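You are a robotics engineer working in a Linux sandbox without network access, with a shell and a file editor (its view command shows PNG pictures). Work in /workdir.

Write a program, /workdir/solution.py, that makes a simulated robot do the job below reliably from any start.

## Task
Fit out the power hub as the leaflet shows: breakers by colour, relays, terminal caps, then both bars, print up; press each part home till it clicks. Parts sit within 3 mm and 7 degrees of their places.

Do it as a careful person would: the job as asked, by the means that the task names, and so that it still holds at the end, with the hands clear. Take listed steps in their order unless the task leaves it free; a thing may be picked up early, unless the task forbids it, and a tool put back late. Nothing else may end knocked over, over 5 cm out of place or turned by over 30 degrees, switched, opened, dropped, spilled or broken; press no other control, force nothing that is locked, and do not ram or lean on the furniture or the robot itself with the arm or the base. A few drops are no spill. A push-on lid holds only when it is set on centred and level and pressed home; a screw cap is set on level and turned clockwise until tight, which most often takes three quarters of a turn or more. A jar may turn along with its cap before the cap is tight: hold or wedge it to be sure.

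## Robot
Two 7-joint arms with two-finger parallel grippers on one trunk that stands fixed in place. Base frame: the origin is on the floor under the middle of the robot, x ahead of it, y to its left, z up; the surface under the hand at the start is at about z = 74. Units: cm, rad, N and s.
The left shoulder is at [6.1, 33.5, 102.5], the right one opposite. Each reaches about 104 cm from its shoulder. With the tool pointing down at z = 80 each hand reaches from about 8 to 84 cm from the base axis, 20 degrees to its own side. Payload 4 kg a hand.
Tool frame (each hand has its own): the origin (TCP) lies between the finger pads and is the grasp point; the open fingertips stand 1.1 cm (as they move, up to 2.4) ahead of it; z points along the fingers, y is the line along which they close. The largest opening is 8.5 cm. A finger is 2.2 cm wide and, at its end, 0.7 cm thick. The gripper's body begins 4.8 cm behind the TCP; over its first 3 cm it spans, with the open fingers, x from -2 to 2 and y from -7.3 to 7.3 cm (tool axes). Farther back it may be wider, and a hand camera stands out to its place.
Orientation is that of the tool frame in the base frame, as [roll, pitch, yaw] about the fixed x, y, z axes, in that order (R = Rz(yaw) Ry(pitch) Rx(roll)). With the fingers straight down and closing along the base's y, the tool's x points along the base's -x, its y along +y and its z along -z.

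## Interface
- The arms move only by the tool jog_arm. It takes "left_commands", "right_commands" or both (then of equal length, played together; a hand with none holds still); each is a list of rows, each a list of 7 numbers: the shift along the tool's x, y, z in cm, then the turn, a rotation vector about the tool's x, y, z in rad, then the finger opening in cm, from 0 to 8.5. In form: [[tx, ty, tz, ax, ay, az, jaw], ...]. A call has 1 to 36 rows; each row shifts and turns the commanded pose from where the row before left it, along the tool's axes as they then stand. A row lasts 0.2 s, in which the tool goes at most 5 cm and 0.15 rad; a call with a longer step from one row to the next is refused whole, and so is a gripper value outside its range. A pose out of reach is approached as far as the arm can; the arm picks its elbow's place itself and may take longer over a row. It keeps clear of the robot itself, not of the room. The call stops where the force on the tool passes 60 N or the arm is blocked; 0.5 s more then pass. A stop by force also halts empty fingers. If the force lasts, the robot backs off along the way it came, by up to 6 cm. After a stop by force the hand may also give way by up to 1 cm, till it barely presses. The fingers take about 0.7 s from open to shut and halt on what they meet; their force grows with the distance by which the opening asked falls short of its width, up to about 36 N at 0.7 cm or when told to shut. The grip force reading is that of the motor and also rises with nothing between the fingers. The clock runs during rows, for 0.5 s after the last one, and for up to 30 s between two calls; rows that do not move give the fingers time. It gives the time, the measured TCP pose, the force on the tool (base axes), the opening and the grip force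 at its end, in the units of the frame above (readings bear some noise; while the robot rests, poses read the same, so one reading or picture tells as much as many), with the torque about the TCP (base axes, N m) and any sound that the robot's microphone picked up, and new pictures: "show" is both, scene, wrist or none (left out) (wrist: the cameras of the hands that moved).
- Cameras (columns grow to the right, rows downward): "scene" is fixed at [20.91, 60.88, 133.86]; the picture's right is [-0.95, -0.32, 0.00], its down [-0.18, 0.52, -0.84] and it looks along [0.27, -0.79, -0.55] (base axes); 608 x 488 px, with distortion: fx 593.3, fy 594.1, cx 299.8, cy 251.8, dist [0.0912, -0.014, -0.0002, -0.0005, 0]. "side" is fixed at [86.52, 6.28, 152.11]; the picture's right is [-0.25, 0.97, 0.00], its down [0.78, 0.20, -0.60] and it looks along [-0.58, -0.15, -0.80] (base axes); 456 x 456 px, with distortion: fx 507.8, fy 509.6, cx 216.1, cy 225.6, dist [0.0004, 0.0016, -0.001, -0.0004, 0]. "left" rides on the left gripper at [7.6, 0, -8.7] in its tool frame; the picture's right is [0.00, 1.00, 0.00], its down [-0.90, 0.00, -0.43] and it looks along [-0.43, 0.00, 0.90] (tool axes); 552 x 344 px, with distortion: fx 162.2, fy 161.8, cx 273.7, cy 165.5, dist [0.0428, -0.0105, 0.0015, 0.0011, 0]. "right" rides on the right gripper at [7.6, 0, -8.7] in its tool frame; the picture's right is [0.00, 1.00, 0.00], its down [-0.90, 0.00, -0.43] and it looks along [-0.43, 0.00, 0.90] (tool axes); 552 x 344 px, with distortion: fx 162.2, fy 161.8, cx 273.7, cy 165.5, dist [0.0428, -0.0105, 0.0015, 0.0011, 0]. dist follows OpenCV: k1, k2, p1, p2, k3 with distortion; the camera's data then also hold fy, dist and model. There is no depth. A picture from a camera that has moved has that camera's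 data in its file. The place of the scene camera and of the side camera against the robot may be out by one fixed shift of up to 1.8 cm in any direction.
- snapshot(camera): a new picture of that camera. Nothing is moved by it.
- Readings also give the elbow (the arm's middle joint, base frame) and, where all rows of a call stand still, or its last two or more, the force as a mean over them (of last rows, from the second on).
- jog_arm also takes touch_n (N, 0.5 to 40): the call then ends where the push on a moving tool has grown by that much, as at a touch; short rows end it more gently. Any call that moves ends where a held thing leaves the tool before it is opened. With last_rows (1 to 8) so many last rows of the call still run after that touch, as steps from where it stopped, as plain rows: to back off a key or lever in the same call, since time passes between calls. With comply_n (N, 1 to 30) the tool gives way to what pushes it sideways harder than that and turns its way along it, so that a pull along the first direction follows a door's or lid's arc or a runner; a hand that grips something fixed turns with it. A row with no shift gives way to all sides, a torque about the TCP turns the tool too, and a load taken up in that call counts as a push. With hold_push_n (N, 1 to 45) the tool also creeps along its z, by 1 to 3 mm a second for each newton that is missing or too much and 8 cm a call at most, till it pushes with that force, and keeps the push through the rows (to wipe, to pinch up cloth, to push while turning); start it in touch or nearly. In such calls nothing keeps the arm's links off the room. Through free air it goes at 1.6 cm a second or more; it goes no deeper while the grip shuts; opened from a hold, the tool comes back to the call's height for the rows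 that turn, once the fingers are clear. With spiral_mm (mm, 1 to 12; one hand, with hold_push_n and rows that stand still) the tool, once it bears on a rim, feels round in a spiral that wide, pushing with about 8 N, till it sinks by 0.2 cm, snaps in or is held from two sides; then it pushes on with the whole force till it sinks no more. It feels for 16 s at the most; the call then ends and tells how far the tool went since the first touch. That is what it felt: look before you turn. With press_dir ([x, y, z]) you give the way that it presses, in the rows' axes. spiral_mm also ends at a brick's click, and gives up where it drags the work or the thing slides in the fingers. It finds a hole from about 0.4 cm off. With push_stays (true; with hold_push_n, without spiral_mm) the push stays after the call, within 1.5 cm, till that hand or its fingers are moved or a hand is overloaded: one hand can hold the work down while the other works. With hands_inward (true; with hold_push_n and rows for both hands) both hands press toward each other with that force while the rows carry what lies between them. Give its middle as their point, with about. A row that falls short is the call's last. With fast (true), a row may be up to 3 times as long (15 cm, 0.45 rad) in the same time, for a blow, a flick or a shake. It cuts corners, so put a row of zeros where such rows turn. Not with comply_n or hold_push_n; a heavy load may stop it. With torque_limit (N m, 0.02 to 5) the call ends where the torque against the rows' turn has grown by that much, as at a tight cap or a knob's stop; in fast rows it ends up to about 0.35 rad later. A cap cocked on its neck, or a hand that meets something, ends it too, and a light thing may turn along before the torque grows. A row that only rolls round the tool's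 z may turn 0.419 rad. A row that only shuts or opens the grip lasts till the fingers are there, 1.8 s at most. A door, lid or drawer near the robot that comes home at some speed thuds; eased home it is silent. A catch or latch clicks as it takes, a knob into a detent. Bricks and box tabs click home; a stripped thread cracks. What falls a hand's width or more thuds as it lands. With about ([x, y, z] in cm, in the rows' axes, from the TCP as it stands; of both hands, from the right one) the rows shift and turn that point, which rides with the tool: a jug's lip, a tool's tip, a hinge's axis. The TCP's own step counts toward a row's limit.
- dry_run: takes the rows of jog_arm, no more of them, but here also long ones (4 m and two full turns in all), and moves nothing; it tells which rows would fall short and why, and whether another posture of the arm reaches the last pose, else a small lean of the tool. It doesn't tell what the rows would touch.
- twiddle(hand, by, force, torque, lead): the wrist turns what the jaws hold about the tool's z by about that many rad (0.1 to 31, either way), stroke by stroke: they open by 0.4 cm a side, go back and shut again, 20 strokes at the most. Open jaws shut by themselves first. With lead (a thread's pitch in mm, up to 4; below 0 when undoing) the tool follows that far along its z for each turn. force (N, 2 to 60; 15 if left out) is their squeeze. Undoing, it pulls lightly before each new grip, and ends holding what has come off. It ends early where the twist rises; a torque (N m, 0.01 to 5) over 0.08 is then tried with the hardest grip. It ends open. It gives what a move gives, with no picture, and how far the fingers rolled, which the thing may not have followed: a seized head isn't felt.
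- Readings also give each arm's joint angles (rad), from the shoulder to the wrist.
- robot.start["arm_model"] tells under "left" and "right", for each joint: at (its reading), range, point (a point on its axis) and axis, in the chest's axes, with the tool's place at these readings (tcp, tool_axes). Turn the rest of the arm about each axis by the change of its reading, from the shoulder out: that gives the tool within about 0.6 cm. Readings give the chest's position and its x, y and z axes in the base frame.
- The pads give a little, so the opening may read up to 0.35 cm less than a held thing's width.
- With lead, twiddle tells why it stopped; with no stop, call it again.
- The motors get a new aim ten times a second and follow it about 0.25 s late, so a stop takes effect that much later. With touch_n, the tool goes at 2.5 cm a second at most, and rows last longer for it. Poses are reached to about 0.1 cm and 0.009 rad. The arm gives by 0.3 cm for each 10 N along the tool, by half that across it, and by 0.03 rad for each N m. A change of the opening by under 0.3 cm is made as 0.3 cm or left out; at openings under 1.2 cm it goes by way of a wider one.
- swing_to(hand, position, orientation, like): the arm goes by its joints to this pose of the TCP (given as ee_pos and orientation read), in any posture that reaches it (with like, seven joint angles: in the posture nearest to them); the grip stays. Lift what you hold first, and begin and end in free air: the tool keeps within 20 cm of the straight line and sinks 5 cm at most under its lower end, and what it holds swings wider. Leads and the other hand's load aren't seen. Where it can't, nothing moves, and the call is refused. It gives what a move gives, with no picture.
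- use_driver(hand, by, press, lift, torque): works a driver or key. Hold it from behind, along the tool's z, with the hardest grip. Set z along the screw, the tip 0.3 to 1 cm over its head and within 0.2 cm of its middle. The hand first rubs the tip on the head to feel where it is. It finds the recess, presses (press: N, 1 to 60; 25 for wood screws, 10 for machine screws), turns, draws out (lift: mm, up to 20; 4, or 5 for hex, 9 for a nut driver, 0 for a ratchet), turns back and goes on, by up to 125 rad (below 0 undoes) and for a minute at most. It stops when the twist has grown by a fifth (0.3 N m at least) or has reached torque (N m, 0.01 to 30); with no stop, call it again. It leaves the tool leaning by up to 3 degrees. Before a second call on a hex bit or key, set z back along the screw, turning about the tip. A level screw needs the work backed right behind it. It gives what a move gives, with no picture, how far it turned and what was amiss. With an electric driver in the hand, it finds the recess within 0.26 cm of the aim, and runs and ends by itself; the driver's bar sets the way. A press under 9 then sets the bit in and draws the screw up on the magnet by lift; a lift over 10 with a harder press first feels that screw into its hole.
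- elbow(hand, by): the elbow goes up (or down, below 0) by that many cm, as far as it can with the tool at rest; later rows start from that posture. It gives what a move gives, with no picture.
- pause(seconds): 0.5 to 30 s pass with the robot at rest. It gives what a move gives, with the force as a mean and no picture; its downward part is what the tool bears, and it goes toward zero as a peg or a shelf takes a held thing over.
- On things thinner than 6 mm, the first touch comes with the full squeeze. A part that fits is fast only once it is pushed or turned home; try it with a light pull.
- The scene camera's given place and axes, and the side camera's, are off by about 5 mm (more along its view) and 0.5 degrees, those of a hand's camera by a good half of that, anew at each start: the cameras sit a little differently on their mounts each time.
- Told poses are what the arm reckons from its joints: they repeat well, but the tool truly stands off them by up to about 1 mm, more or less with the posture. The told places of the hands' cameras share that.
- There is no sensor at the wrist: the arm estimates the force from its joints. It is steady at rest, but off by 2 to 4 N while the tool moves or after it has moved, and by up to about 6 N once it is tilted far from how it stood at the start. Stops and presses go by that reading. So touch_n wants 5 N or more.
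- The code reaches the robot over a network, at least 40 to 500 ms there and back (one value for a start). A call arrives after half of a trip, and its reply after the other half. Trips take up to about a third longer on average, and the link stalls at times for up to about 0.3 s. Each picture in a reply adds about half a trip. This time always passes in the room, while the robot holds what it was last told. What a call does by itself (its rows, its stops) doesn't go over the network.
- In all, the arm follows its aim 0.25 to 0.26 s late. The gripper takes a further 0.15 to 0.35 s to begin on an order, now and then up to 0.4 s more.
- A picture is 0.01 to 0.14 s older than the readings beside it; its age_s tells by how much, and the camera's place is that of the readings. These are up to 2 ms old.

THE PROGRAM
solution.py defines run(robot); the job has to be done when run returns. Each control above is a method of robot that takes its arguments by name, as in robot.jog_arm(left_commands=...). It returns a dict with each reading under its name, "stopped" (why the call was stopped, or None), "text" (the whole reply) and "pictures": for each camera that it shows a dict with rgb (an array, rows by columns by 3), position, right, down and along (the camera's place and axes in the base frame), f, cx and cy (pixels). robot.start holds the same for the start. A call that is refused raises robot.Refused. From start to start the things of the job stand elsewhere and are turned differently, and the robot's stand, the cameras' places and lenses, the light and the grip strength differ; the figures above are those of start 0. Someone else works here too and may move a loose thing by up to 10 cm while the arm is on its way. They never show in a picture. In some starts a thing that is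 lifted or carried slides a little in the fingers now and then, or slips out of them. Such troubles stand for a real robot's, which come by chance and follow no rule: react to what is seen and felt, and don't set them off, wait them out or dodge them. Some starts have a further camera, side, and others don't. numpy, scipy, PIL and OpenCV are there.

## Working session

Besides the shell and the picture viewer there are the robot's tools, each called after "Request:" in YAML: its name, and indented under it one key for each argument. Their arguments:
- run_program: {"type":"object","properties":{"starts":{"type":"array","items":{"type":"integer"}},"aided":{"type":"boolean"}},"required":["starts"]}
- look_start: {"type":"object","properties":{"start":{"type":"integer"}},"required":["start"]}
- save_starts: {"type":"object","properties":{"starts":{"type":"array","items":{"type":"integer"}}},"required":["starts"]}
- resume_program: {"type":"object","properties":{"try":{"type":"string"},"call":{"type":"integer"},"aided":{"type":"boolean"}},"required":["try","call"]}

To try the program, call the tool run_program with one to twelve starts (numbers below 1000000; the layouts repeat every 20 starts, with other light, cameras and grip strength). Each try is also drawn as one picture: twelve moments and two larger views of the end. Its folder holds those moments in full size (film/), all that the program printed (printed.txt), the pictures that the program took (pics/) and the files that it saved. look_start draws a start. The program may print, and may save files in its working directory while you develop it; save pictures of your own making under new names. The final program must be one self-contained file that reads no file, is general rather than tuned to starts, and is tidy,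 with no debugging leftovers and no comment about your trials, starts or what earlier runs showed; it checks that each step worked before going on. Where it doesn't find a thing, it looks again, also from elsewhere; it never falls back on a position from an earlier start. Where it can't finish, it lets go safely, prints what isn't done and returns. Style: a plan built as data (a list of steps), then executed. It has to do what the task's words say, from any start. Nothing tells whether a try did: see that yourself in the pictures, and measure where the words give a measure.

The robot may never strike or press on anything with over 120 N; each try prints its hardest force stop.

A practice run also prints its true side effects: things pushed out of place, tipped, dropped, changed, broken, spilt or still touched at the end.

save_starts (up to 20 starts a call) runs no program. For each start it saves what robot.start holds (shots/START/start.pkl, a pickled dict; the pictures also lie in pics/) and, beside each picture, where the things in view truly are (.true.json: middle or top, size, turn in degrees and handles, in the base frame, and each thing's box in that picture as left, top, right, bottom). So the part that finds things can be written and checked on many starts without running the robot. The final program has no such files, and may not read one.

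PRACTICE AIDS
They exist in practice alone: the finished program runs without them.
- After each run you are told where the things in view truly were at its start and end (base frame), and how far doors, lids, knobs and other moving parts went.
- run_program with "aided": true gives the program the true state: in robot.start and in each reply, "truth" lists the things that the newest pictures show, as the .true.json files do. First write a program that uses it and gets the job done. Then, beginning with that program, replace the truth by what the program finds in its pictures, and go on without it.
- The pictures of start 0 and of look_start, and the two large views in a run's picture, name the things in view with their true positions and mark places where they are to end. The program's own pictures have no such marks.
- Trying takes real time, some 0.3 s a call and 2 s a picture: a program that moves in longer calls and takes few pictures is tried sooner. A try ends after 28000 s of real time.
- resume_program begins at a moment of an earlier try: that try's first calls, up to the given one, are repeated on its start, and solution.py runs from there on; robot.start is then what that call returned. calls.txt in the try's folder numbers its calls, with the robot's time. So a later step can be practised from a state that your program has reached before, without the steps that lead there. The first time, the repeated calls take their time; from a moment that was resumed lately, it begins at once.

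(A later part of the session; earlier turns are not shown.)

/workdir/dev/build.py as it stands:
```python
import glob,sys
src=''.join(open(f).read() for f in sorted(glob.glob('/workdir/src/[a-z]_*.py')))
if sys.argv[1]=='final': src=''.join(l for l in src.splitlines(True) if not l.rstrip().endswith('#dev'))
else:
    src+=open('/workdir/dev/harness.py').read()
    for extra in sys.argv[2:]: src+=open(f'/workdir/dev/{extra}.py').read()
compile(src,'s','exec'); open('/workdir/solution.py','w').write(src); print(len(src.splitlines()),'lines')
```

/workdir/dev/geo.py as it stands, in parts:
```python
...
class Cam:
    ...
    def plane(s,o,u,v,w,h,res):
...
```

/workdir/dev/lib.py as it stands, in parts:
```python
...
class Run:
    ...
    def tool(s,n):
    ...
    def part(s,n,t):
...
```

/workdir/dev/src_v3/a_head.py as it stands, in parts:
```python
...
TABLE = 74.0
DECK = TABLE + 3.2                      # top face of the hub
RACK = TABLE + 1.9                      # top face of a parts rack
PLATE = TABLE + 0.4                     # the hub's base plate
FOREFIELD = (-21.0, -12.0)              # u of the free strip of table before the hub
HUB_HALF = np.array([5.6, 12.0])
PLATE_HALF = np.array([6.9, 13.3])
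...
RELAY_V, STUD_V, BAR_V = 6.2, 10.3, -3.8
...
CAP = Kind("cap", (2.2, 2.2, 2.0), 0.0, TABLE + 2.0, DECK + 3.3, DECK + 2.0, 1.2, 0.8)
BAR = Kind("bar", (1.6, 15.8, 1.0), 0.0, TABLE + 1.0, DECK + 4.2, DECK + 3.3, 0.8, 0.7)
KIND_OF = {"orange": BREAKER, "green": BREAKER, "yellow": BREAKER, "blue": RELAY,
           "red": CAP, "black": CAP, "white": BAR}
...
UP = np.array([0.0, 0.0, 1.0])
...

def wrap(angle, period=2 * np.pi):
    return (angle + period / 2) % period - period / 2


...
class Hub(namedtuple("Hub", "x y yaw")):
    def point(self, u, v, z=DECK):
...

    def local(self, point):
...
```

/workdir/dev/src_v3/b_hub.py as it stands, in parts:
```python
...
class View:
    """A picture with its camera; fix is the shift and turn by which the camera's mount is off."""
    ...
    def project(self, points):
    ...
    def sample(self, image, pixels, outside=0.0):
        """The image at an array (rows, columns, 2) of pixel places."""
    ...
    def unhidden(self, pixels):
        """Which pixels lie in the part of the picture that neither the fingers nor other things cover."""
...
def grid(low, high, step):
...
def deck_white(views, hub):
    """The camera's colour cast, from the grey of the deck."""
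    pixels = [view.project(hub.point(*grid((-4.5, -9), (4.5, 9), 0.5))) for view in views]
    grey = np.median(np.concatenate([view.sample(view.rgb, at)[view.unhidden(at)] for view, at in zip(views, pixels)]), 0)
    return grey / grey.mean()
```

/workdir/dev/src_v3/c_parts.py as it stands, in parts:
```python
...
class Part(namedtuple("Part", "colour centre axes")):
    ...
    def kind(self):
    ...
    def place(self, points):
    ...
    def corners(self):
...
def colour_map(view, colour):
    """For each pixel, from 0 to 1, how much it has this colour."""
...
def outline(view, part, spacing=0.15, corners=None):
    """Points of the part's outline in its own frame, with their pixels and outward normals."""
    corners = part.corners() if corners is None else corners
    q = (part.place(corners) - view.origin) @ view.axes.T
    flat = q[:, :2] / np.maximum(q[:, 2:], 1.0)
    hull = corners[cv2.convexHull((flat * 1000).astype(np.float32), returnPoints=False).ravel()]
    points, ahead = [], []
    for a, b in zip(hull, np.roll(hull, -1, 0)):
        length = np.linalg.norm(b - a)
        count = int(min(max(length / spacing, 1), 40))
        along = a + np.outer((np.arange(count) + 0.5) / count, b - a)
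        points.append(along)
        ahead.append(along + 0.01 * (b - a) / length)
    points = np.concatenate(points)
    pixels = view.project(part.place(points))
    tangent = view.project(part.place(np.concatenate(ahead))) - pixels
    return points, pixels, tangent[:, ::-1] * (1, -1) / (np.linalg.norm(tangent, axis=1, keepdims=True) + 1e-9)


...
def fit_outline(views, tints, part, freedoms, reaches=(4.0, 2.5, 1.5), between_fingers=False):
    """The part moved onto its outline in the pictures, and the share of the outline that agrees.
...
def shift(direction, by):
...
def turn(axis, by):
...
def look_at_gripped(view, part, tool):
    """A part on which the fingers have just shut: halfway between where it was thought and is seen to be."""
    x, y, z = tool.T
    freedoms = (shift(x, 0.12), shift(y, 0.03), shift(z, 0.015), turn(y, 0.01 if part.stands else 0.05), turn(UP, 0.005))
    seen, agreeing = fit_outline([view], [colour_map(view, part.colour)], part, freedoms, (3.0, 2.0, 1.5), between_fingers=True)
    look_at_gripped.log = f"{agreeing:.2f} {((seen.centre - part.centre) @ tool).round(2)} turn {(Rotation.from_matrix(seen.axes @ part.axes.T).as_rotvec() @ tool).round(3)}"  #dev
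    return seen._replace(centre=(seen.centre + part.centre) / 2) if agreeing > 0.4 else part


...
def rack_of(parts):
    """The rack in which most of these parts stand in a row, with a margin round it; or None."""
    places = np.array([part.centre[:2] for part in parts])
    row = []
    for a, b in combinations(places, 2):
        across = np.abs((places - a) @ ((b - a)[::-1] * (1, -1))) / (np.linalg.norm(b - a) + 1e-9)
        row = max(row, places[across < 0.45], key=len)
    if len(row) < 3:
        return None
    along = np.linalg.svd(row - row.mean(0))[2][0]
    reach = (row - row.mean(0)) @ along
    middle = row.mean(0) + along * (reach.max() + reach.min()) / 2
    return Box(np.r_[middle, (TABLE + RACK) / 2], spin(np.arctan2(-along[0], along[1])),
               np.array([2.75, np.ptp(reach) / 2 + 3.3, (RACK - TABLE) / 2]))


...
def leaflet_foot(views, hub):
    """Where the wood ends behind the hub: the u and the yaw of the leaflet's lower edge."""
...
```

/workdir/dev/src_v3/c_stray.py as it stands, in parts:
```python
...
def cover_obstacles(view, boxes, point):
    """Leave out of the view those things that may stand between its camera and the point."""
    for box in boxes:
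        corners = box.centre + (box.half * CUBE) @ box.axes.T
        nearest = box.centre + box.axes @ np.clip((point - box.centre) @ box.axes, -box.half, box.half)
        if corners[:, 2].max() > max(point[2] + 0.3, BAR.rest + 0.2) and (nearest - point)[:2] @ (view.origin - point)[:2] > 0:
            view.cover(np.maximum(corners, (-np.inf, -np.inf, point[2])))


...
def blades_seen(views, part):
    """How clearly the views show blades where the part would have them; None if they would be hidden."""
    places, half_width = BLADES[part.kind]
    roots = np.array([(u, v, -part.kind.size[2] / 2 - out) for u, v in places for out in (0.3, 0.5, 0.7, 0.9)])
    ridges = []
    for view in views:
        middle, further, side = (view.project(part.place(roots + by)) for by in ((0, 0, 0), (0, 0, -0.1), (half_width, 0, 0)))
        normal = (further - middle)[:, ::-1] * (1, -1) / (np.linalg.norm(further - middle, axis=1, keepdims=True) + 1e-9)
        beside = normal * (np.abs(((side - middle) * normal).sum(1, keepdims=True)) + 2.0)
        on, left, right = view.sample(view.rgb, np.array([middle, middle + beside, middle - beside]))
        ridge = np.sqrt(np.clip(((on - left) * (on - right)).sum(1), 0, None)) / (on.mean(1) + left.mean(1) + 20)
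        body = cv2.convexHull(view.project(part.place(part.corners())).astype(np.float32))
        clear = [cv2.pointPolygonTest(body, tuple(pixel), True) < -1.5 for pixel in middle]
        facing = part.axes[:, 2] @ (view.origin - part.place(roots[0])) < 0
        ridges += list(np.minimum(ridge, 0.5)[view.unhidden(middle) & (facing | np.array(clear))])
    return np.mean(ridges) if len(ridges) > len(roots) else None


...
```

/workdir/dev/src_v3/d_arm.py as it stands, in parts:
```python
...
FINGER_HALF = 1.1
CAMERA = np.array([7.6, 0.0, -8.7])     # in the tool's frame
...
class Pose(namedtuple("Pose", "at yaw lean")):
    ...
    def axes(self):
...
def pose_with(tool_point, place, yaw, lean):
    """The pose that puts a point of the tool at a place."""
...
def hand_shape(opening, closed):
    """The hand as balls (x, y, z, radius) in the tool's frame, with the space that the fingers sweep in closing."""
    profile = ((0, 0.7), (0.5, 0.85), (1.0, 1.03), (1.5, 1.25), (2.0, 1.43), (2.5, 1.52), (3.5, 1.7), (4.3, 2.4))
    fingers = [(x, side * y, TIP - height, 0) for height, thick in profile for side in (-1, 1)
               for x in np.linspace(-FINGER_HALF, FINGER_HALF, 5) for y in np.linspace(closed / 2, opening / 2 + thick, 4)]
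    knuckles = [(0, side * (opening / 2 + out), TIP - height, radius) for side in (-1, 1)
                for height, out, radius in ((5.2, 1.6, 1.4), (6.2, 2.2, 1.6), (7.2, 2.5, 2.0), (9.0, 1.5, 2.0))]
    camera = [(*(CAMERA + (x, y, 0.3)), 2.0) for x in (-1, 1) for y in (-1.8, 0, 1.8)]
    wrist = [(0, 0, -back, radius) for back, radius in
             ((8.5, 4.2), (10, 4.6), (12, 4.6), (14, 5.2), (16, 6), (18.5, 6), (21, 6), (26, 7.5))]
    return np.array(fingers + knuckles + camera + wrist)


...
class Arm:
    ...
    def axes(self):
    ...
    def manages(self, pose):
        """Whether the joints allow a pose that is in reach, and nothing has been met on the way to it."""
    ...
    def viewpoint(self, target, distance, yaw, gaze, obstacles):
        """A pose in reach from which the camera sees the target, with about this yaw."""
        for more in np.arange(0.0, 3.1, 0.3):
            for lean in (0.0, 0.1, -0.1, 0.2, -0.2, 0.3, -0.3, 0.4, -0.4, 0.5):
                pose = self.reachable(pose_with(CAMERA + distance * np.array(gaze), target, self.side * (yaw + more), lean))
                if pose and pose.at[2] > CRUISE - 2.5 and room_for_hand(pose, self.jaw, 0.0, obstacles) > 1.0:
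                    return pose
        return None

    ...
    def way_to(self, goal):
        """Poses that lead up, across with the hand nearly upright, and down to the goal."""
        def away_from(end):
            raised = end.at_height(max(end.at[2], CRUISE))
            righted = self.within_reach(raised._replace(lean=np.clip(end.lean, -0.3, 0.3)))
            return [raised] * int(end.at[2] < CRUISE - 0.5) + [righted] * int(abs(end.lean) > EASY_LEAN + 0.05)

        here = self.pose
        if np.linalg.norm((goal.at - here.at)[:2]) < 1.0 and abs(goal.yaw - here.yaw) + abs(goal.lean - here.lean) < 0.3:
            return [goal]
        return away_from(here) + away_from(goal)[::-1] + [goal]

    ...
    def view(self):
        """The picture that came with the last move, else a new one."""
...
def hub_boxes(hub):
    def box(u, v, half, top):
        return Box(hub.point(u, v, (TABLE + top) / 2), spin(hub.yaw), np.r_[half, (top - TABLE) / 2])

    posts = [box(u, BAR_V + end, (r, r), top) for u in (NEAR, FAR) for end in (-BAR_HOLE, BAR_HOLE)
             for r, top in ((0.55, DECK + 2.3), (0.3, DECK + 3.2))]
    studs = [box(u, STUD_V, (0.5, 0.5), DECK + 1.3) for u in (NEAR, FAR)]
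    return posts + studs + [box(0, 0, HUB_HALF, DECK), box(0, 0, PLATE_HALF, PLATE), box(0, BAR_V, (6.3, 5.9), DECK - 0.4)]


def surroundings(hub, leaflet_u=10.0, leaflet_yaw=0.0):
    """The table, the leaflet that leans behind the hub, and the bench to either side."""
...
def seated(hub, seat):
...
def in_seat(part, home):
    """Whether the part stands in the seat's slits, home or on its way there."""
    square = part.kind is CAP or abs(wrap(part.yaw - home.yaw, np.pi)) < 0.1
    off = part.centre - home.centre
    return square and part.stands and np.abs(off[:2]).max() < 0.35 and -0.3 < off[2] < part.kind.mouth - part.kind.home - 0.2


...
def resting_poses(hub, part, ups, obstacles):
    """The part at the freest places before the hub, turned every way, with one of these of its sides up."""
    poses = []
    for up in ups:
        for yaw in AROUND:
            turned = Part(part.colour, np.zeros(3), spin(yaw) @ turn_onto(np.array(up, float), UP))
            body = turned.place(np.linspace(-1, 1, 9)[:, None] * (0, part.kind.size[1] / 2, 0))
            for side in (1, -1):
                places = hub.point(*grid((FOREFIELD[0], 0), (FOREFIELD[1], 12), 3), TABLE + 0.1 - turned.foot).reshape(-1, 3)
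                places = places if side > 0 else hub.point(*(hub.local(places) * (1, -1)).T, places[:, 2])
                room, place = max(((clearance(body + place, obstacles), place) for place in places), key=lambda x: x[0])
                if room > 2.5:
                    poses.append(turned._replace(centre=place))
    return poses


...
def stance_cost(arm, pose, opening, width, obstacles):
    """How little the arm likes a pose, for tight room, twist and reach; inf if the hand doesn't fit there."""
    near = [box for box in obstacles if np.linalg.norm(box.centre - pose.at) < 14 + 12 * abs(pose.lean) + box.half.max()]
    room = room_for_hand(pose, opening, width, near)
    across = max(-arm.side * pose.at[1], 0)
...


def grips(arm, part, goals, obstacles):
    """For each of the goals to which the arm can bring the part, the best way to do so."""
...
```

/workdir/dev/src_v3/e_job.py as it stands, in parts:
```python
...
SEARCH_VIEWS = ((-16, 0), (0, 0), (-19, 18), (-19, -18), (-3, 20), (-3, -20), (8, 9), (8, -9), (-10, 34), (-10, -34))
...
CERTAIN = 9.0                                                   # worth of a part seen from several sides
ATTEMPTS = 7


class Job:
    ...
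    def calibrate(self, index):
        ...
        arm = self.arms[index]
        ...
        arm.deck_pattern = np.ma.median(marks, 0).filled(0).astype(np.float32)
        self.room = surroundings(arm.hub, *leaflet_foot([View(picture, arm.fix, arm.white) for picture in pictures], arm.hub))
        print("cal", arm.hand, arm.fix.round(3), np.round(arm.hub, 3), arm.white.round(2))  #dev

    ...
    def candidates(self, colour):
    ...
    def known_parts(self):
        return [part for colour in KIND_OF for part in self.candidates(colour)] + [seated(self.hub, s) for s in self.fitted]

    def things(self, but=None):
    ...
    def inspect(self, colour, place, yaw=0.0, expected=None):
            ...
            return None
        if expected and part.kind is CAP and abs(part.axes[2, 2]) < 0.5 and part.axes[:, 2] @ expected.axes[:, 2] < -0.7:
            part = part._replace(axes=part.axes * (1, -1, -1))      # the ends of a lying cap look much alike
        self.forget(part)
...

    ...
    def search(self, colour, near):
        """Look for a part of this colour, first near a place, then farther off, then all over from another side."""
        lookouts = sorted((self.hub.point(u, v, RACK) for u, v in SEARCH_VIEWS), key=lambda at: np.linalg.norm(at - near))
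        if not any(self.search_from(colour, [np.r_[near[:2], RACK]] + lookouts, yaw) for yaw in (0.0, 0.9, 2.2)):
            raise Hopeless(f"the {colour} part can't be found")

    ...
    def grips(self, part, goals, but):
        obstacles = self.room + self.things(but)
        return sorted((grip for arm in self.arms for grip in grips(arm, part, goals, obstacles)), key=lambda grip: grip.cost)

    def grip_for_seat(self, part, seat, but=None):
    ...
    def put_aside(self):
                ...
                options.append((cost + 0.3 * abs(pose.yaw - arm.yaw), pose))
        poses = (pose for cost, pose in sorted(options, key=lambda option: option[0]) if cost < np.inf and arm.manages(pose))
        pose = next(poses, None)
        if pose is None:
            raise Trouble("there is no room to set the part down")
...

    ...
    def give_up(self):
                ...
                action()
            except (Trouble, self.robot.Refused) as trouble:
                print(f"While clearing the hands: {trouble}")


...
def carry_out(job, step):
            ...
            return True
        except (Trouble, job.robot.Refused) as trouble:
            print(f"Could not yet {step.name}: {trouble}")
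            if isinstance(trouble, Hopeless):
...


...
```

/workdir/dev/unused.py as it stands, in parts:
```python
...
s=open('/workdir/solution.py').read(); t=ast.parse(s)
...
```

```bash
cd /workdir; cat > dev/edit1.py <<'E'
def sub(f,a,b):
    p='/workdir/src/'+f; s=open(p).read(); assert s.count(a)==1,(f,a,s.count(a)); open(p,'w').write(s.replace(a,b))
sub('b_hub.py','''    grey = np.median(np.concatenate([view.sample(view.rgb, at)[view.unhidden(at)] for view, at in zip(views, pixels)]), 0)
''','''    samples = [view.sample(view.rgb, at)[view.unhidden(at)] for view, at in zip(views, pixels)]
    grey = np.median(np.concatenate(samples), 0)
''')
sub('c_parts.py','''    x, y, z = tool.T
    freedoms = (shift(x, 0.12), shift(y, 0.03), shift(z, 0.015), turn(y, 0.01 if part.stands else 0.05), turn(UP, 0.005))
    seen, agreeing = fit_outline([view], [colour_map(view, part.colour)], part, freedoms, (3.0, 2.0, 1.5), between_fingers=True)
''','''    x, y, z = tool.T
    tint, tilt = colour_map(view, part.colour), 0.01 if part.stands else 0.05
    freedoms = (shift(x, 0.12), shift(y, 0.03), shift(z, 0.015), turn(y, tilt), turn(UP, 0.005))
    seen, agreeing = fit_outline([view], [tint], part, freedoms, (3.0, 2.0, 1.5), between_fingers=True)
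''')
sub('c_stray.py','''        if corners[:, 2].max() > max(point[2] + 0.3, BAR.rest + 0.2) and (nearest - point)[:2] @ (view.origin - point)[:2] > 0:
''','''        tall = corners[:, 2].max() > max(point[2] + 0.3, BAR.rest + 0.2)
        if tall and (nearest - point)[:2] @ (view.origin - point)[:2] > 0:
''')
sub('c_stray.py','''        middle, further, side = (view.project(part.place(roots + by)) for by in ((0, 0, 0), (0, 0, -0.1), (half_width, 0, 0)))
        normal = (further - middle)[:, ::-1] * (1, -1) / (np.linalg.norm(further - middle, axis=1, keepdims=True) + 1e-9)
''','''        middle, further, side = (view.project(part.place(roots + by))
                                 for by in ((0, 0, 0), (0, 0, -0.1), (half_width, 0, 0)))
        normal = square_to(further - middle)
''')
sub('c_parts.py','''    return points, pixels, tangent[:, ::-1] * (1, -1) / (np.linalg.norm(tangent, axis=1, keepdims=True) + 1e-9)
''','''    return points, pixels, square_to(tangent)
''')
sub('c_parts.py','''        across = np.abs((places - a) @ ((b - a)[::-1] * (1, -1))) / (np.linalg.norm(b - a) + 1e-9)
''','''        across = np.abs((places - a) @ square_to(b - a))
''')
sub('a_head.py','''def wrap(angle''','''def square_to(ways):
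    """Unit vectors at right angles to vectors in a plane."""
    return ways[..., ::-1] * (1, -1) / (np.linalg.norm(ways, axis=-1, keepdims=True) + 1e-9)


def wrap(angle''')
sub('d_arm.py','''               for x in np.linspace(-FINGER_HALF, FINGER_HALF, 5) for y in np.linspace(closed / 2, opening / 2 + thick, 4)]
''','''               for x in np.linspace(-FINGER_HALF, FINGER_HALF, 5)
               for y in np.linspace(closed / 2, opening / 2 + thick, 4)]
''')
sub('d_arm.py','''        for more in np.arange(0.0, 3.1, 0.3):
''','''        focus = CAMERA + distance * np.array(gaze)
        for more in np.arange(0.0, 3.1, 0.3):
''')
sub('d_arm.py','''pose_with(CAMERA + distance * np.array(gaze), target,''','''pose_with(focus, target,''')
sub('d_arm.py','''        if np.linalg.norm((goal.at - here.at)[:2]) < 1.0 and abs(goal.yaw - here.yaw) + abs(goal.lean - here.lean) < 0.3:
''','''        turned = abs(goal.yaw - here.yaw) + abs(goal.lean - here.lean)
        if np.linalg.norm((goal.at - here.at)[:2]) < 1.0 and turned < 0.3:
''')
sub('d_arm.py','''    return posts + studs + [box(0, 0, HUB_HALF, DECK), box(0, 0, PLATE_HALF, PLATE), box(0, BAR_V, (6.3, 5.9), DECK - 0.4)]
''','''    body = [box(0, 0, HUB_HALF, DECK), box(0, 0, PLATE_HALF, PLATE), box(0, BAR_V, (6.3, 5.9), DECK - 0.4)]
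    return posts + studs + body
''')
sub('d_arm.py','''    off = part.centre - home.centre
    return square and part.stands and np.abs(off[:2]).max() < 0.35 and -0.3 < off[2] < part.kind.mouth - part.kind.home - 0.2
''','''    off, stroke = part.centre - home.centre, part.kind.mouth - part.kind.home
    return square and part.stands and np.abs(off[:2]).max() < 0.35 and -0.3 < off[2] < stroke - 0.2
''')
sub('d_arm.py','''    poses = []
    for up in ups:
''','''    poses, (u, v) = [], grid((FOREFIELD[0], 0), (FOREFIELD[1], 12), 3)
    for up in ups:
''')
sub('d_arm.py','''                places = hub.point(*grid((FOREFIELD[0], 0), (FOREFIELD[1], 12), 3), TABLE + 0.1 - turned.foot).reshape(-1, 3)
                places = places if side > 0 else hub.point(*(hub.local(places) * (1, -1)).T, places[:, 2])
''','''                places = hub.point(u, side * v, TABLE + 0.1 - turned.foot).reshape(-1, 3)
''')
sub('d_arm.py','''    near = [box for box in obstacles if np.linalg.norm(box.centre - pose.at) < 14 + 12 * abs(pose.lean) + box.half.max()]
''','''    span = 14 + 12 * abs(pose.lean)
    near = [box for box in obstacles if np.linalg.norm(box.centre - pose.at) < span + box.half.max()]
''')
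sub('e_job.py','''        self.room = surroundings(arm.hub, *leaflet_foot([View(picture, arm.fix, arm.white) for picture in pictures], arm.hub))
''','''        views = [View(picture, arm.fix, arm.white) for picture in pictures]
        self.room = surroundings(arm.hub, *leaflet_foot(views, arm.hub))
''')
sub('e_job.py','''        return [part for colour in KIND_OF for part in self.candidates(colour)] + [seated(self.hub, s) for s in self.fitted]
''','''        loose = [part for colour in KIND_OF for part in self.candidates(colour)]
        return loose + [seated(self.hub, seat) for seat in self.fitted]
''')
sub('e_job.py','''        if expected and part.kind is CAP and abs(part.axes[2, 2]) < 0.5 and part.axes[:, 2] @ expected.axes[:, 2] < -0.7:
''','''        lying_cap = part.kind is CAP and abs(part.axes[2, 2]) < 0.5
        if expected and lying_cap and part.axes[:, 2] @ expected.axes[:, 2] < -0.7:
''')
sub('e_job.py','''        lookouts = sorted((self.hub.point(u, v, RACK) for u, v in SEARCH_VIEWS), key=lambda at: np.linalg.norm(at - near))
''','''        lookouts = [self.hub.point(u, v, RACK) for u, v in SEARCH_VIEWS]
        lookouts.sort(key=lambda at: np.linalg.norm(at - near))
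''')
sub('e_job.py','''        return sorted((grip for arm in self.arms for grip in grips(arm, part, goals, obstacles)), key=lambda grip: grip.cost)
''','''        options = [grip for arm in self.arms for grip in grips(arm, part, goals, obstacles)]
        return sorted(options, key=lambda grip: grip.cost)
''')
sub('e_job.py','''        poses = (pose for cost, pose in sorted(options, key=lambda option: option[0]) if cost < np.inf and arm.manages(pose))
        pose = next(poses, None)
''','''        options.sort(key=lambda option: option[0])
        pose = next((pose for cost, pose in options if cost < np.inf and arm.manages(pose)), None)
''')
sub('e_job.py','''        except (Trouble, job.robot.Refused) as trouble:
            print(f"Could not yet''','''        except (Trouble, job.robot.Refused, *UNREADABLE) as trouble:
            print(f"Could not yet''')
sub('e_job.py','''            except (Trouble, self.robot.Refused) as trouble:''','''            except (Trouble, self.robot.Refused, *UNREADABLE) as trouble:''')
sub('e_job.py','''ATTEMPTS = 7
''','''ATTEMPTS = 7
UNREADABLE = (ValueError, IndexError, cv2.error)                # raised where a picture yields nothing to fit
''')
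E
python3 dev/edit1.py && python3 dev/build.py final && awk 'length>120' solution.py | wc -l; python3 dev/unused.py; cd dev; timeout 500 python3 t16.py 0 7 16 2>&1 | tail -8
```

```text
1831 lines
0
unused top ['__init__', 'run']
attrs never read []
0 l7 l3 l4 r4 r5 l7 l3 r4 r3 r5 l2 r2 r2 r1 r6 r6 20s
7 l7 l3 l4 r4 r5 l7/0.05 l5/0.10 r4 r3 r5 l2 r2 r2/-0.05 r1 r6 r6 19s
16 l8/0.20 l6/0.25 r4 r3 r6 l10/0.35 l9/-0.40 r6/0.15 r7/-0.15 r6/0.10 r8/0.25 l5/-0.20 l5/-0.25 l3/-0.05 r10/-0.40 r6 17s
```

```bash
cd /workdir; python3 dev/build.py dev drops; cd dev; (timeout 560 python3 reg.py 2>&1 | tail -6)
```

```text
1919 lines
    return self._map_async(func, iterable, mapstar, chunksize).get()
           ~~~~~~~~~~~~~~~~~~~~~~~~~~~~~~~~~~~~~~~~~~~~~~~~~~~~~~~^^
    raise self._value
IndexError: list index out of range
```

Request:
run_program:
  starts: [170,172,174,176,177,179]

```text
start 170: the program ran to its end; ended at 1044 s after 515 calls; force stops 0; side effects: none; picture: runs/019_start170/film.png
truly, at the start (base frame, cm): relay middle [59.5, 25.9, 76.5], turned 19.0 degrees; relay middle [57.1, -19.9, 76.5], turned 5.0 degrees; orange breaker middle [50.4, 22.8, 76.4], turned 19.0 degrees; green breaker middle [39.6, -21.6, 76.4], turned 5.0 degrees; orange breaker middle [39.1, 18.9, 76.4], turned 19.0 degrees; yellow breaker middle [47.5, -20.8, 76.4], turned 5.0 degrees; green breaker middle [35.6, -22.0, 76.4], turned 5.0 degrees; yellow breaker middle [42.9, 20.2, 76.4], turned 19.0 degrees; orange breaker middle [51.5, -20.4, 76.4], turned 5.0 degrees; green breaker middle [46.6, 21.5, 76.4], turned 19.0 degrees; orange breaker middle [54.2, 24.1, 76.4], turned 19.0 degrees; yellow breaker middle [43.5, -21.2, 76.4], turned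 5.0 degrees; black terminal cap middle [29.6, -16.0, 75.0], turned 9.0 degrees; retaining bar middle [31.3, 2.0, 74.5], turned -98.0 degrees; red terminal cap middle [29.9, 17.4, 75.0], turned -76.0 degrees; retaining bar middle [39.7, -7.8, 74.5], turned -81.0 degrees
truly, at the end (base frame, cm): relay middle [49.5, 5.2, 77.9], turned 90.0 degrees; relay middle [55.5, 5.2, 77.9], turned -90.0 degrees; orange breaker middle [49.5, -4.8, 77.7], turned 90.0 degrees; green breaker middle [55.5, -4.8, 77.7], turned 91.0 degrees; orange breaker middle [55.5, -2.4, 77.7], turned -90.0 degrees; yellow breaker middle [55.5, -9.6, 77.7], turned 89.0 degrees; green breaker middle [49.5, -9.6, 77.7], turned 90.0 degrees; yellow breaker middle [55.5, 0.0, 77.7], turned -90.0 degrees; orange breaker middle [55.5, -7.2, 77.7], turned 90.0 degrees; green breaker middle [49.5, -2.4, 77.7], turned -90.0 degrees; orange breaker middle [49.5, 0.0, 77.7], turned -90.0 degrees; yellow breaker middle [49.5, -7.2, 77.7], turned 90.0 degrees; black terminal cap middle [49.5, 9.3, 78.2], turned -85.0 degrees; retaining bar middle [49.5, -4.8, 80.0], turned -90.0 degrees; red terminal cap middle [55.5, 9.3, 78.2], turned 16.0 degrees; retaining bar middle [55.5, -4.8, 80.0], turned -90.0 degrees
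 orange breaker at -3.8 cm in the near row: the part didn't find its seat
Could not yet check the breakers: the green part isn't in its seat
Could not yet check the breakers: the hand met something on the way down
 blue relay at 6.2 cm in the near row: the blue part can't be gripped where it stands
 blue relay at 6.2 cm in the near row: the part didn't stay where it was put
 white bar at -3.8 cm in the near row: the left arm was stopped: stopped in row 7 (left hand): the held thing left the tool; the commanded pose is no
The hub is fitted out.
 calls 515 clock 1043.5

start 172: the program ran to its end; ended at 1209 s after 1123 calls; force stops 0; side effects: none; picture: runs/019_start172/film.png
truly, at the start (base frame, cm): relay middle [59.0, 16.7, 76.5], turned 2.0 degrees; relay middle [61.7, -26.4, 76.5], turned -2.0 degrees; orange breaker middle [49.4, 16.4, 76.4], turned 2.0 degrees; green breaker middle [44.1, -25.7, 76.4], turned -2.0 degrees; orange breaker middle [37.4, 16.1, 76.4], turned 2.0 degrees; yellow breaker middle [52.1, -26.0, 76.4], turned -2.0 degrees; green breaker middle [40.1, -25.5, 76.4], turned -2.0 degrees; yellow breaker middle [41.4, 16.2, 76.4], turned 2.0 degrees; orange breaker middle [56.1, -26.2, 76.4], turned -2.0 degrees; green breaker middle [45.4, 16.3, 76.4], turned 2.0 degrees; orange breaker middle [53.4, 16.6, 76.4], turned 2.0 degrees; yellow breaker middle [48.1, -25.8, 76.4], turned -2.0 degrees; black terminal cap middle [46.9, 2.0, 75.0], turned 27.0 degrees; retaining bar middle [35.7, 3.9, 74.5], turned -86.0 degrees; red terminal cap middle [43.9, 9.7, 75.0], turned 117.0 degrees; retaining bar middle [40.1, -10.5, 74.5], turned 86.0 degrees
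truly, at the end (base frame, cm): relay middle [54.5, 0.2, 77.9], turned 90.0 degrees; relay middle [60.5, 0.2, 77.9], turned -90.0 degrees; orange breaker middle [60.5, -7.4, 77.7], turned -90.0 degrees; green breaker middle [60.5, -9.8, 77.7], turned 91.0 degrees; orange breaker middle [54.5, -9.8, 77.7], turned -90.0 degrees; yellow breaker middle [54.5, -12.2, 77.7], turned 89.0 degrees; green breaker middle [54.5, -14.6, 77.7], turned -90.0 degrees; yellow breaker middle [60.5, -5.0, 77.7], turned -90.0 degrees; orange breaker middle [60.5, -12.2, 77.7], turned 90.0 degrees; green breaker middle [54.5, -7.4, 77.7], turned -90.0 degrees; orange breaker middle [54.5, -5.0, 77.7], turned -89.0 degrees; yellow breaker middle [60.5, -14.6, 77.7], turned 90.0 degrees; black terminal cap middle [54.5, 4.3, 78.2], turned 27.0 degrees; retaining bar middle [54.5, -9.8, 80.0], turned -90.0 degrees; red terminal cap middle [60.5, 4.3, 78.2], turned -1.0 degrees; retaining bar middle [60.5, -9.8, 80.0], turned 90.0 degrees
 blue relay at 6.2 cm in the far row: the fingers closed to 0.0 cm instead of 2.6
The hub is fitted out.
 calls 1123 clock 1208.7

start 174: the program ran to its end; ended at 1341 s after 849 calls; force stops 0; side effects: none; picture: runs/019_start174/film.png
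truly, at the start (base frame, cm): relay middle [70.1, 11.4, 76.5], turned -2.0 degrees; relay middle [62.0, -28.5, 76.5], turned -8.0 degrees; orange breaker middle [60.5, 11.7, 76.4], turned -2.0 degrees; green breaker middle [44.6, -26.1, 76.4], turned -8.0 degrees; orange breaker middle [48.5, 12.2, 76.4], turned -2.0 degrees; yellow breaker middle [52.5, -27.2, 76.4], turned -8.0 degrees; green breaker middle [40.6, -25.5, 76.4], turned -8.0 degrees; yellow breaker middle [52.5, 12.1, 76.4], turned -2.0 degrees; orange breaker middle [56.5, -27.7, 76.4], turned -8.0 degrees; green breaker middle [56.5, 11.9, 76.4], turned -2.0 degrees; orange breaker middle [64.5, 11.6, 76.4], turned -2.0 degrees; yellow breaker middle [48.6, -26.6, 76.4], turned -8.0 degrees; black terminal cap middle [39.3, -13.0, 75.0], turned 122.0 degrees; retaining bar middle [41.6, 1.5, 74.5], turned -108.0 degrees; red terminal cap middle [51.2, 5.4, 75.0], turned 106.0 degrees; retaining bar middle [49.2, -7.0, 74.5], turned -96.0 degrees
truly, at the end (base frame, cm): relay middle [59.5, 0.2, 77.9], turned -90.0 degrees; relay middle [65.6, 0.2, 77.9], turned -90.0 degrees; orange breaker middle [65.5, -12.2, 77.7], turned 90.0 degrees; green breaker middle [65.5, -9.8, 77.7], turned 90.0 degrees; orange breaker middle [65.5, -7.4, 77.7], turned 90.0 degrees; yellow breaker middle [59.5, -12.2, 77.7], turned 90.0 degrees; green breaker middle [59.5, -7.4, 77.7], turned -90.0 degrees; yellow breaker middle [65.5, -14.6, 77.7], turned 90.0 degrees; orange breaker middle [59.5, -9.8, 77.7], turned 90.0 degrees; green breaker middle [59.5, -14.6, 77.7], turned 90.0 degrees; orange breaker middle [59.5, -5.0, 77.7], turned -90.0 degrees; yellow breaker middle [65.5, -5.0, 77.7], turned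 89.0 degrees; black terminal cap middle [59.5, 4.3, 78.2], turned -26.0 degrees; retaining bar middle [59.5, -9.8, 80.0], turned -90.0 degrees; red terminal cap middle [65.5, 4.3, 78.2], turned -146.0 degrees; retaining bar middle [65.5, -9.8, 80.0], turned -90.0 degrees
 blue relay at 6.2 cm in the near row: the blue part can't be gripped where it stands
 red cap at 10.3 cm in the far row: the red part isn't where it was
 black cap at 10.3 cm in the near row: the part is held askew
The hub is fitted out.
 calls 849 clock 1340.7

start 176: the program ran to its end; ended at 470 s after 162 calls; force stops 0; side effects: none; picture: runs/019_start176/film.png
truly, at the start (base frame, cm): relay middle [79.4, 19.7, 76.5], turned 8.0 degrees; relay middle [71.1, -25.5, 76.5], turned -13.0 degrees; orange breaker middle [69.9, 18.4, 76.4], turned 8.0 degrees; green breaker middle [53.9, -21.6, 76.4], turned -13.0 degrees; orange breaker middle [58.0, 16.8, 76.4], turned 8.0 degrees; yellow breaker middle [61.7, -23.3, 76.4], turned -13.0 degrees; green breaker middle [50.0, -20.7, 76.4], turned -13.0 degrees; yellow breaker middle [62.0, 17.3, 76.4], turned 8.0 degrees; orange breaker middle [65.6, -24.2, 76.4], turned -13.0 degrees; green breaker middle [65.9, 17.9, 76.4], turned 8.0 degrees; orange breaker middle [73.8, 18.9, 76.4], turned 8.0 degrees; yellow breaker middle [57.8, -22.5, 76.4], turned -13.0 degrees; black terminal cap middle [48.4, -9.3, 75.0], turned 109.0 degrees; retaining bar middle [53.5, -6.6, 74.5], turned -98.0 degrees; red terminal cap middle [52.1, 6.7, 75.0], turned -17.0 degrees; retaining bar middle [61.1, -0.1, 74.5], turned -83.0 degrees
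truly, at the end (base frame, cm): relay middle [79.4, 19.7, 76.5], turned 8.0 degrees; relay middle [71.1, -25.5, 76.5], turned -13.0 degrees; orange breaker middle [69.5, -5.0, 77.7], turned -90.0 degrees; green breaker middle [69.5, -14.6, 77.7], turned 89.0 degrees; orange breaker middle [58.0, 16.8, 76.4], turned 8.0 degrees; yellow breaker middle [69.5, -12.2, 77.7], turned 90.0 degrees; green breaker middle [50.0, -20.7, 76.4], turned -13.0 degrees; yellow breaker middle [70.6, -4.0, 78.6], turned -88.0 degrees; orange breaker middle [69.5, -9.8, 77.7], turned 90.0 degrees; green breaker middle [69.5, -7.4, 77.7], turned -90.0 degrees; orange breaker middle [73.8, 18.9, 76.4], turned 8.0 degrees; yellow breaker middle [57.8, -22.4, 76.4], turned -13.0 degrees; black terminal cap middle [48.4, -9.3, 75.0], turned 109.0 degrees; retaining bar middle [53.5, -6.6, 74.5], turned -98.0 degrees; red terminal cap middle [52.1, 6.7, 75.0], turned -17.0 degrees; retaining bar middle [61.1, -0.1, 74.5], turned -83.0 degrees
 yellow breaker at 1.0 cm in the far row: the yellow part can't be reached
 yellow breaker at 1.0 cm in the far row: the yellow part can't be reached
 yellow breaker at 1.0 cm in the far row: the yellow part can't be reached
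 yellow breaker at 1.0 cm in the far row: the yellow part can't be reached
 yellow breaker at 1.0 cm in the far row: the yellow part can't be reached
 yellow breaker at 1.0 cm in the far row: the yellow part can't be reached
Not done: fit the yellow breaker at 1.0 cm in the far row; fit the orange breaker at -1.4 cm in the far row; fit the green breaker at -3.8 cm in the far row; fit the oran
 calls 162 clock 469.7

start 177: the program ran to its end; ended at 1116 s after 734 calls; force stops 0; side effects: none; picture: runs/019_start177/film.png
truly, at the start (base frame, cm): relay middle [74.6, 20.8, 76.5], turned 11.0 degrees; relay middle [72.8, -25.9, 76.5], turned -1.0 degrees; orange breaker middle [65.2, 18.9, 76.4], turned 11.0 degrees; green breaker middle [55.2, -25.7, 76.4], turned -1.0 degrees; orange breaker middle [53.4, 16.5, 76.4], turned 11.0 degrees; yellow breaker middle [63.2, -25.8, 76.4], turned -1.0 degrees; green breaker middle [51.2, -25.7, 76.4], turned -1.0 degrees; yellow breaker middle [57.3, 17.3, 76.4], turned 11.0 degrees; orange breaker middle [67.2, -25.9, 76.4], turned -1.0 degrees; green breaker middle [61.2, 18.1, 76.4], turned 11.0 degrees; orange breaker middle [69.1, 19.7, 76.4], turned 11.0 degrees; yellow breaker middle [59.2, -25.8, 76.4], turned -1.0 degrees; black terminal cap middle [52.8, -18.4, 75.0], turned -99.0 degrees; retaining bar middle [46.6, -12.2, 74.5], turned -97.0 degrees; red terminal cap middle [55.4, 9.2, 75.0], turned -83.0 degrees; retaining bar middle [56.2, -6.2, 74.5], turned -99.0 degrees
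truly, at the end (base frame, cm): relay middle [70.6, 0.2, 77.9], turned 90.0 degrees; relay middle [64.5, 0.2, 77.9], turned 90.0 degrees; orange breaker middle [64.5, -5.0, 77.7], turned -90.0 degrees; green breaker middle [70.5, -9.8, 77.7], turned 89.0 degrees; orange breaker middle [70.5, -7.4, 77.7], turned 90.0 degrees; yellow breaker middle [70.5, -14.6, 77.7], turned 90.0 degrees; green breaker middle [64.5, -14.6, 77.7], turned 90.0 degrees; yellow breaker middle [70.5, -5.0, 77.7], turned -90.0 degrees; orange breaker middle [70.5, -12.2, 77.7], turned 91.0 degrees; green breaker middle [64.5, -7.4, 77.7], turned -90.0 degrees; orange breaker middle [64.5, -9.8, 77.7], turned -90.0 degrees; yellow breaker middle [64.5, -12.2, 77.7], turned 90.0 degrees; black terminal cap middle [64.5, 4.3, 78.2], turned 177.0 degrees; retaining bar middle [64.5, -9.8, 80.0], turned -90.0 degrees; red terminal cap middle [70.5, 4.3, 78.2], turned -78.0 degrees; retaining bar middle [70.5, -9.8, 80.0], turned -90.0 degrees
 yellow breaker at 1.0 cm in the far row: the fingers closed to 0.0 cm instead of 2.9
 blue relay at 6.2 cm in the far row: the blue part can't be gripped where it stands
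 blue relay at 6.2 cm in the far row: the blue part can't be gripped where it stands
 blue relay at 6.2 cm in the near row: the blue part can't be gripped
The hub is fitted out.
 calls 734 clock 1116.4

start 179: the program ran to its end; ended at 1072 s after 814 calls; force stops 0; side effects: none; picture: runs/019_start179/film.png
truly, at the start (base frame, cm): relay middle [65.4, 22.9, 76.5], turned -25.0 degrees; relay middle [64.0, -15.7, 76.5], turned 4.0 degrees; orange breaker middle [56.7, 26.9, 76.4], turned -25.0 degrees; green breaker middle [46.4, -16.9, 76.4], turned 4.0 degrees; orange breaker middle [45.8, 31.9, 76.4], turned -25.0 degrees; yellow breaker middle [54.4, -16.4, 76.4], turned 4.0 degrees; green breaker middle [42.4, -17.2, 76.4], turned 4.0 degrees; yellow breaker middle [49.4, 30.3, 76.4], turned -25.0 degrees; orange breaker middle [58.4, -16.1, 76.4], turned 4.0 degrees; green breaker middle [53.1, 28.6, 76.4], turned -25.0 degrees; orange breaker middle [60.3, 25.3, 76.4], turned -25.0 degrees; yellow breaker middle [50.4, -16.6, 76.4], turned 4.0 degrees; black terminal cap middle [40.4, 1.5, 75.0], turned 96.0 degrees; retaining bar middle [44.1, 6.8, 74.5], turned -89.0 degrees; red terminal cap middle [39.5, 24.8, 75.0], turned -109.0 degrees; retaining bar middle [49.3, -0.3, 74.5], turned -97.0 degrees
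truly, at the end (base frame, cm): relay middle [65.5, 10.2, 77.9], turned -90.0 degrees; relay middle [59.5, 10.2, 77.9], turned -90.0 degrees; orange breaker middle [65.5, 2.6, 77.7], turned -90.0 degrees; green breaker middle [65.5, 0.2, 77.7], turned 90.0 degrees; orange breaker middle [59.5, 5.3, 77.6], turned -164.0 degrees; yellow breaker middle [65.5, -4.6, 77.7], turned 90.0 degrees; green breaker middle [59.5, -4.6, 77.7], turned -90.0 degrees; yellow breaker middle [65.5, 5.0, 77.7], turned -90.0 degrees; orange breaker middle [65.5, -2.2, 77.7], turned 90.0 degrees; green breaker middle [59.5, 2.6, 77.7], turned -90.0 degrees; orange breaker middle [59.5, 0.2, 77.7], turned -90.0 degrees; yellow breaker middle [59.5, -2.2, 77.7], turned 89.0 degrees; black terminal cap middle [59.5, 14.3, 78.2], turned 160.0 degrees; retaining bar middle [59.5, 0.2, 80.0], turned -90.0 degrees; red terminal cap middle [65.5, 14.3, 78.2], turned 37.0 degrees; retaining bar middle [65.5, 0.2, 80.0], turned -90.0 degrees
 green breaker at -1.4 cm in the near row: the part didn't click home
 blue relay at 6.2 cm in the near row: the part didn't find its seat
The hub is fitted out.
 calls 814 clock 1072.0
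```

```bash
cd /workdir; awk '/== Seat\(colour=.orange., u=-3.0, v=1.0/{p=1} p{print; n++} n>62{exit}' runs/019_start179/log.txt | cut -c1-190; grep -n "check Seat" runs/019_start179/log.txt | head -12
```

```text
== Seat(colour='orange', u=-3.0, v=1.0)
  look left 0.87 moved [0.04 0.09 0.  ] -0.5 at [45.75 32.04 77.  ] yaw 65.5 rack -0.2
  grip gap 0.93 off [ 0.03  0.07 -0.05] F [-0.08 -0.32  0.49] lean 0.00>0.00 yaw 1.14>-0.00 cost 4.9
  gripped 0.59 [0.08 0.06 0.01] turn [ 0.    -0.001  0.003]
  rack (2663, np.float32(0.171), np.float32(0.078))
  held 0.88 shift [-0.03  0.01  0.24] turn [ 0.    -0.002  0.   ] marks 12/12 [-0.   -0.03] 0.001
  lead (0, 0) aim 0.65 depth 0.69 off [0.08 0.01] F [ 1.74 -0.23  0.34]
  press 0.12/6 0.02/14 ['snap']  lean 0.00
== Seat(colour='green', u=-3.0, v=-1.4)
  look left 0.90 moved [0.01 0.01 0.  ] -1.3 at [52.99 28.69 77.  ] yaw 64.7 rack 0.6
  grip gap 0.93 off [ 0.01 -0.04 -0.05] F [-0.83 -1.12 -0.36] lean 0.00>0.00 yaw 1.14>-0.00 cost 2.4
  gripped 0.56 [0.05 0.02 0.  ] turn [0.    0.    0.002]
  rack (2568, np.float32(0.259), np.float32(0.069))
  DROPPED at [53.7 25.7 86.9]
Could not yet fit the green breaker at -1.4 cm in the near row: DROPPED
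  spots [54. 26. 76.] [(3.3, array([53.7, 37.6]))]
  inspect left 4 at [53.7 37.6 76.3] score 0.92 [54.32 38.57 74.45] tilt 90 foot 74.00 []
== Seat(colour='green', u=-3.0, v=-1.4)
  grip gap 2.88 off [-0.03 -0.03  0.01] F [-0.22 -0.94  1.  ] lean 0.50>-1.07 yaw 0.48>1.57 cost 30.3
  gripped 0.52 [-0.02 -0.01  0.  ] turn [0.    0.048 0.001]
  held 0.70 shift [-0.25  0.03  0.15] turn [-0.    -0.018  0.   ] marks 14/14 [ 0.05 -0.05] 0.000
  lead (0, 0) aim 0.65 depth -0.16 off [-0.04 -0.1 ] F [-4.6  -0.06 17.16]
  lead (0, 0.14) aim 0.65 depth -0.28 off [-0.02 -0.03] F [-6.42 -1.4  17.89]
  lead (0, -0.14) aim 0.65 depth -0.12 off [ 0.11 -0.06] F [-3.03 -0.12 15.94]
  lead (0.22, 0) aim 0.65 depth -0.28 off [-0.01 -0.02] F [-5.99 -0.24 18.01]
  lead (-0.22, 0) aim 0.65 depth -0.26 off [-0.01 -0.03] F [-3.57  0.74 18.54]
  lead (0.2, 0.15) aim 0.65 depth -0.05 off [-0.16 -0.14] F [-8.51 -2.48 16.76]
  lead (0.2, 0.15) aim 1.10 depth 0.05 off [-0.18 -0.14] F [-9.31 -1.98 21.32]
  lead (-0.2, -0.15) aim 0.65 depth -0.00 off [0.2  0.12] F [-1.84 -4.41 -0.67]
  lead (-0.2, -0.15) aim 1.10 depth -0.00 off [0.19 0.12] F [-2.83 -2.35  7.57]
  lead (0.2, -0.15) aim 0.65 depth -0.11 off [-0.2   0.17] F [-0.78 -3.81 -2.36]
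  lead (-0.2, 0.15) aim 0.65 depth -0.26 off [ 0.2  -0.12] F [-2.4  -0.62 -5.94]
    ! 99 None ['heard: pop']
  lead (0, 0.3) aim 0.65 depth -0.03 off [ 0.05 -0.61] F [-2.18 -6.44 31.49]
  lead (0, 0.3) aim 1.10 depth -0.00 off [ 0.07 -0.58] F [-3.27 -4.77 37.08]
  lead (0, -0.3) aim 0.65 depth 0.24 off [0.06 0.36] F [-2.71 -1.95 20.77]
  lead (0, -0.3) aim 1.10 depth 0.69 off [0.06 0.3 ] F [-2.08 -2.42 20.84]
  heard ['pop']
  press -0.29/-1 -0.84/-1 []  lean -0.00
Could not yet fit the green breaker at -1.4 cm in the near row: the part didn't click home
  spots [60.  3. 76.] [(3.2, array([59.8,  2.8]))]
  inspect left 4 at [59.8  2.8 76.3] score 0.84 [59.4  2.7 77.6] tilt 0 foot 75.90 []
== Seat(colour='green', u=-3.0, v=-1.4)
  press 0.13/6 0.01/12 ['snap']  lean 0.00
== Seat(colour='orange', u=-3.0, v=-3.8)
  look left 0.80 moved [0.01 0.05 0.  ] 1.7 at [60.23 25.36 77.  ] yaw 65.0 rack 0.3
  grip gap 0.93 off [-0.06 -0.01 -0.  ] F [ 0.41 -1.61 -0.68] lean 0.00>0.00 yaw 1.14>-0.00 cost 2.4
  gripped 0.69 [0.11 0.04 0.01] turn [-0.    -0.001 -0.003]
  rack (2623, np.float32(0.286), np.float32(0.082))
  held 0.79 shift [-0.01  0.03  0.43] turn [-0.     0.004  0.003] marks 10/11 [ 0.01 -0.01] 0.000
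  lead (0, 0) aim 0.65 depth 0.64 off [0.01 0.02] F [ 1.46 -1.5  -0.84]
  press 0.13/8 0.02/15 ['snap']  lean 0.00
== Seat(colour='yellow', u=-3.0, v=-6.2)
  look right 0.52 moved [ 0.15 -0.14  0.  ] -2.0 at [ 50.55 -16.59  77.  ] yaw 93.4 rack 0.5
  grip gap 0.93 off [-0.01 -0.   -0.02] F [ 0.38 -0.14  0.22] lean 0.00>0.00 yaw -1.50>-0.00 cost 2.4
  gripped 0.61 [0.08 0.11 0.  ] turn [-0. -0.  0.]
  rack (2325, np.float32(0.376), np.float32(0.093))
  held 0.76 shift [-0.03  0.06 -0.1 ] turn [ 0.    -0.003 -0.002] marks 11/11 [ 0.02 -0.01] -0.000
  lead (0, 0) aim 0.65 depth 0.68 off [-0.08  0.02] F [-2.1   2.28  0.44]
  press 0.03/7 0.01/16 -0.11/22 ['snap']  lean 0.00
== Seat(colour='green', u=-3.0, v=-8.6)
  look right 0.80 moved [ 0.06 -0.11  0.  ] -4.1 at [ 42.5  -17.19  77.  ] yaw 91.1 rack 2.9
  grip gap 0.93 off [0.07 0.03 0.06] F [ 1.59 -0.3   0.47] lean 0.00>0.00 yaw -1.50>-0.00 cost 5.0
84:  check Seat(colour='orange', u=-3.0, v=1.0) 0.98
85:  check Seat(colour='green', u=-3.0, v=-1.4) 1.0
86:  check Seat(colour='orange', u=-3.0, v=-3.8) 1.0
87:  check Seat(colour='yellow', u=-3.0, v=-6.2) 1.0
88:  check Seat(colour='green', u=-3.0, v=-8.6) 1.0
129:  check Seat(colour='yellow', u=3.0, v=1.0) 1.0
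130:  check Seat(colour='orange', u=3.0, v=-1.4) 1.0
131:  check Seat(colour='green', u=3.0, v=-3.8) 1.0
132:  check Seat(colour='orange', u=3.0, v=-6.2) 1.0
133:  check Seat(colour='yellow', u=3.0, v=-8.6) 1.0
209:  check Seat(colour='blue', u=3.0, v=6.2) 0.95
210:  check Seat(colour='blue', u=-3.0, v=6.2) 0.89
```

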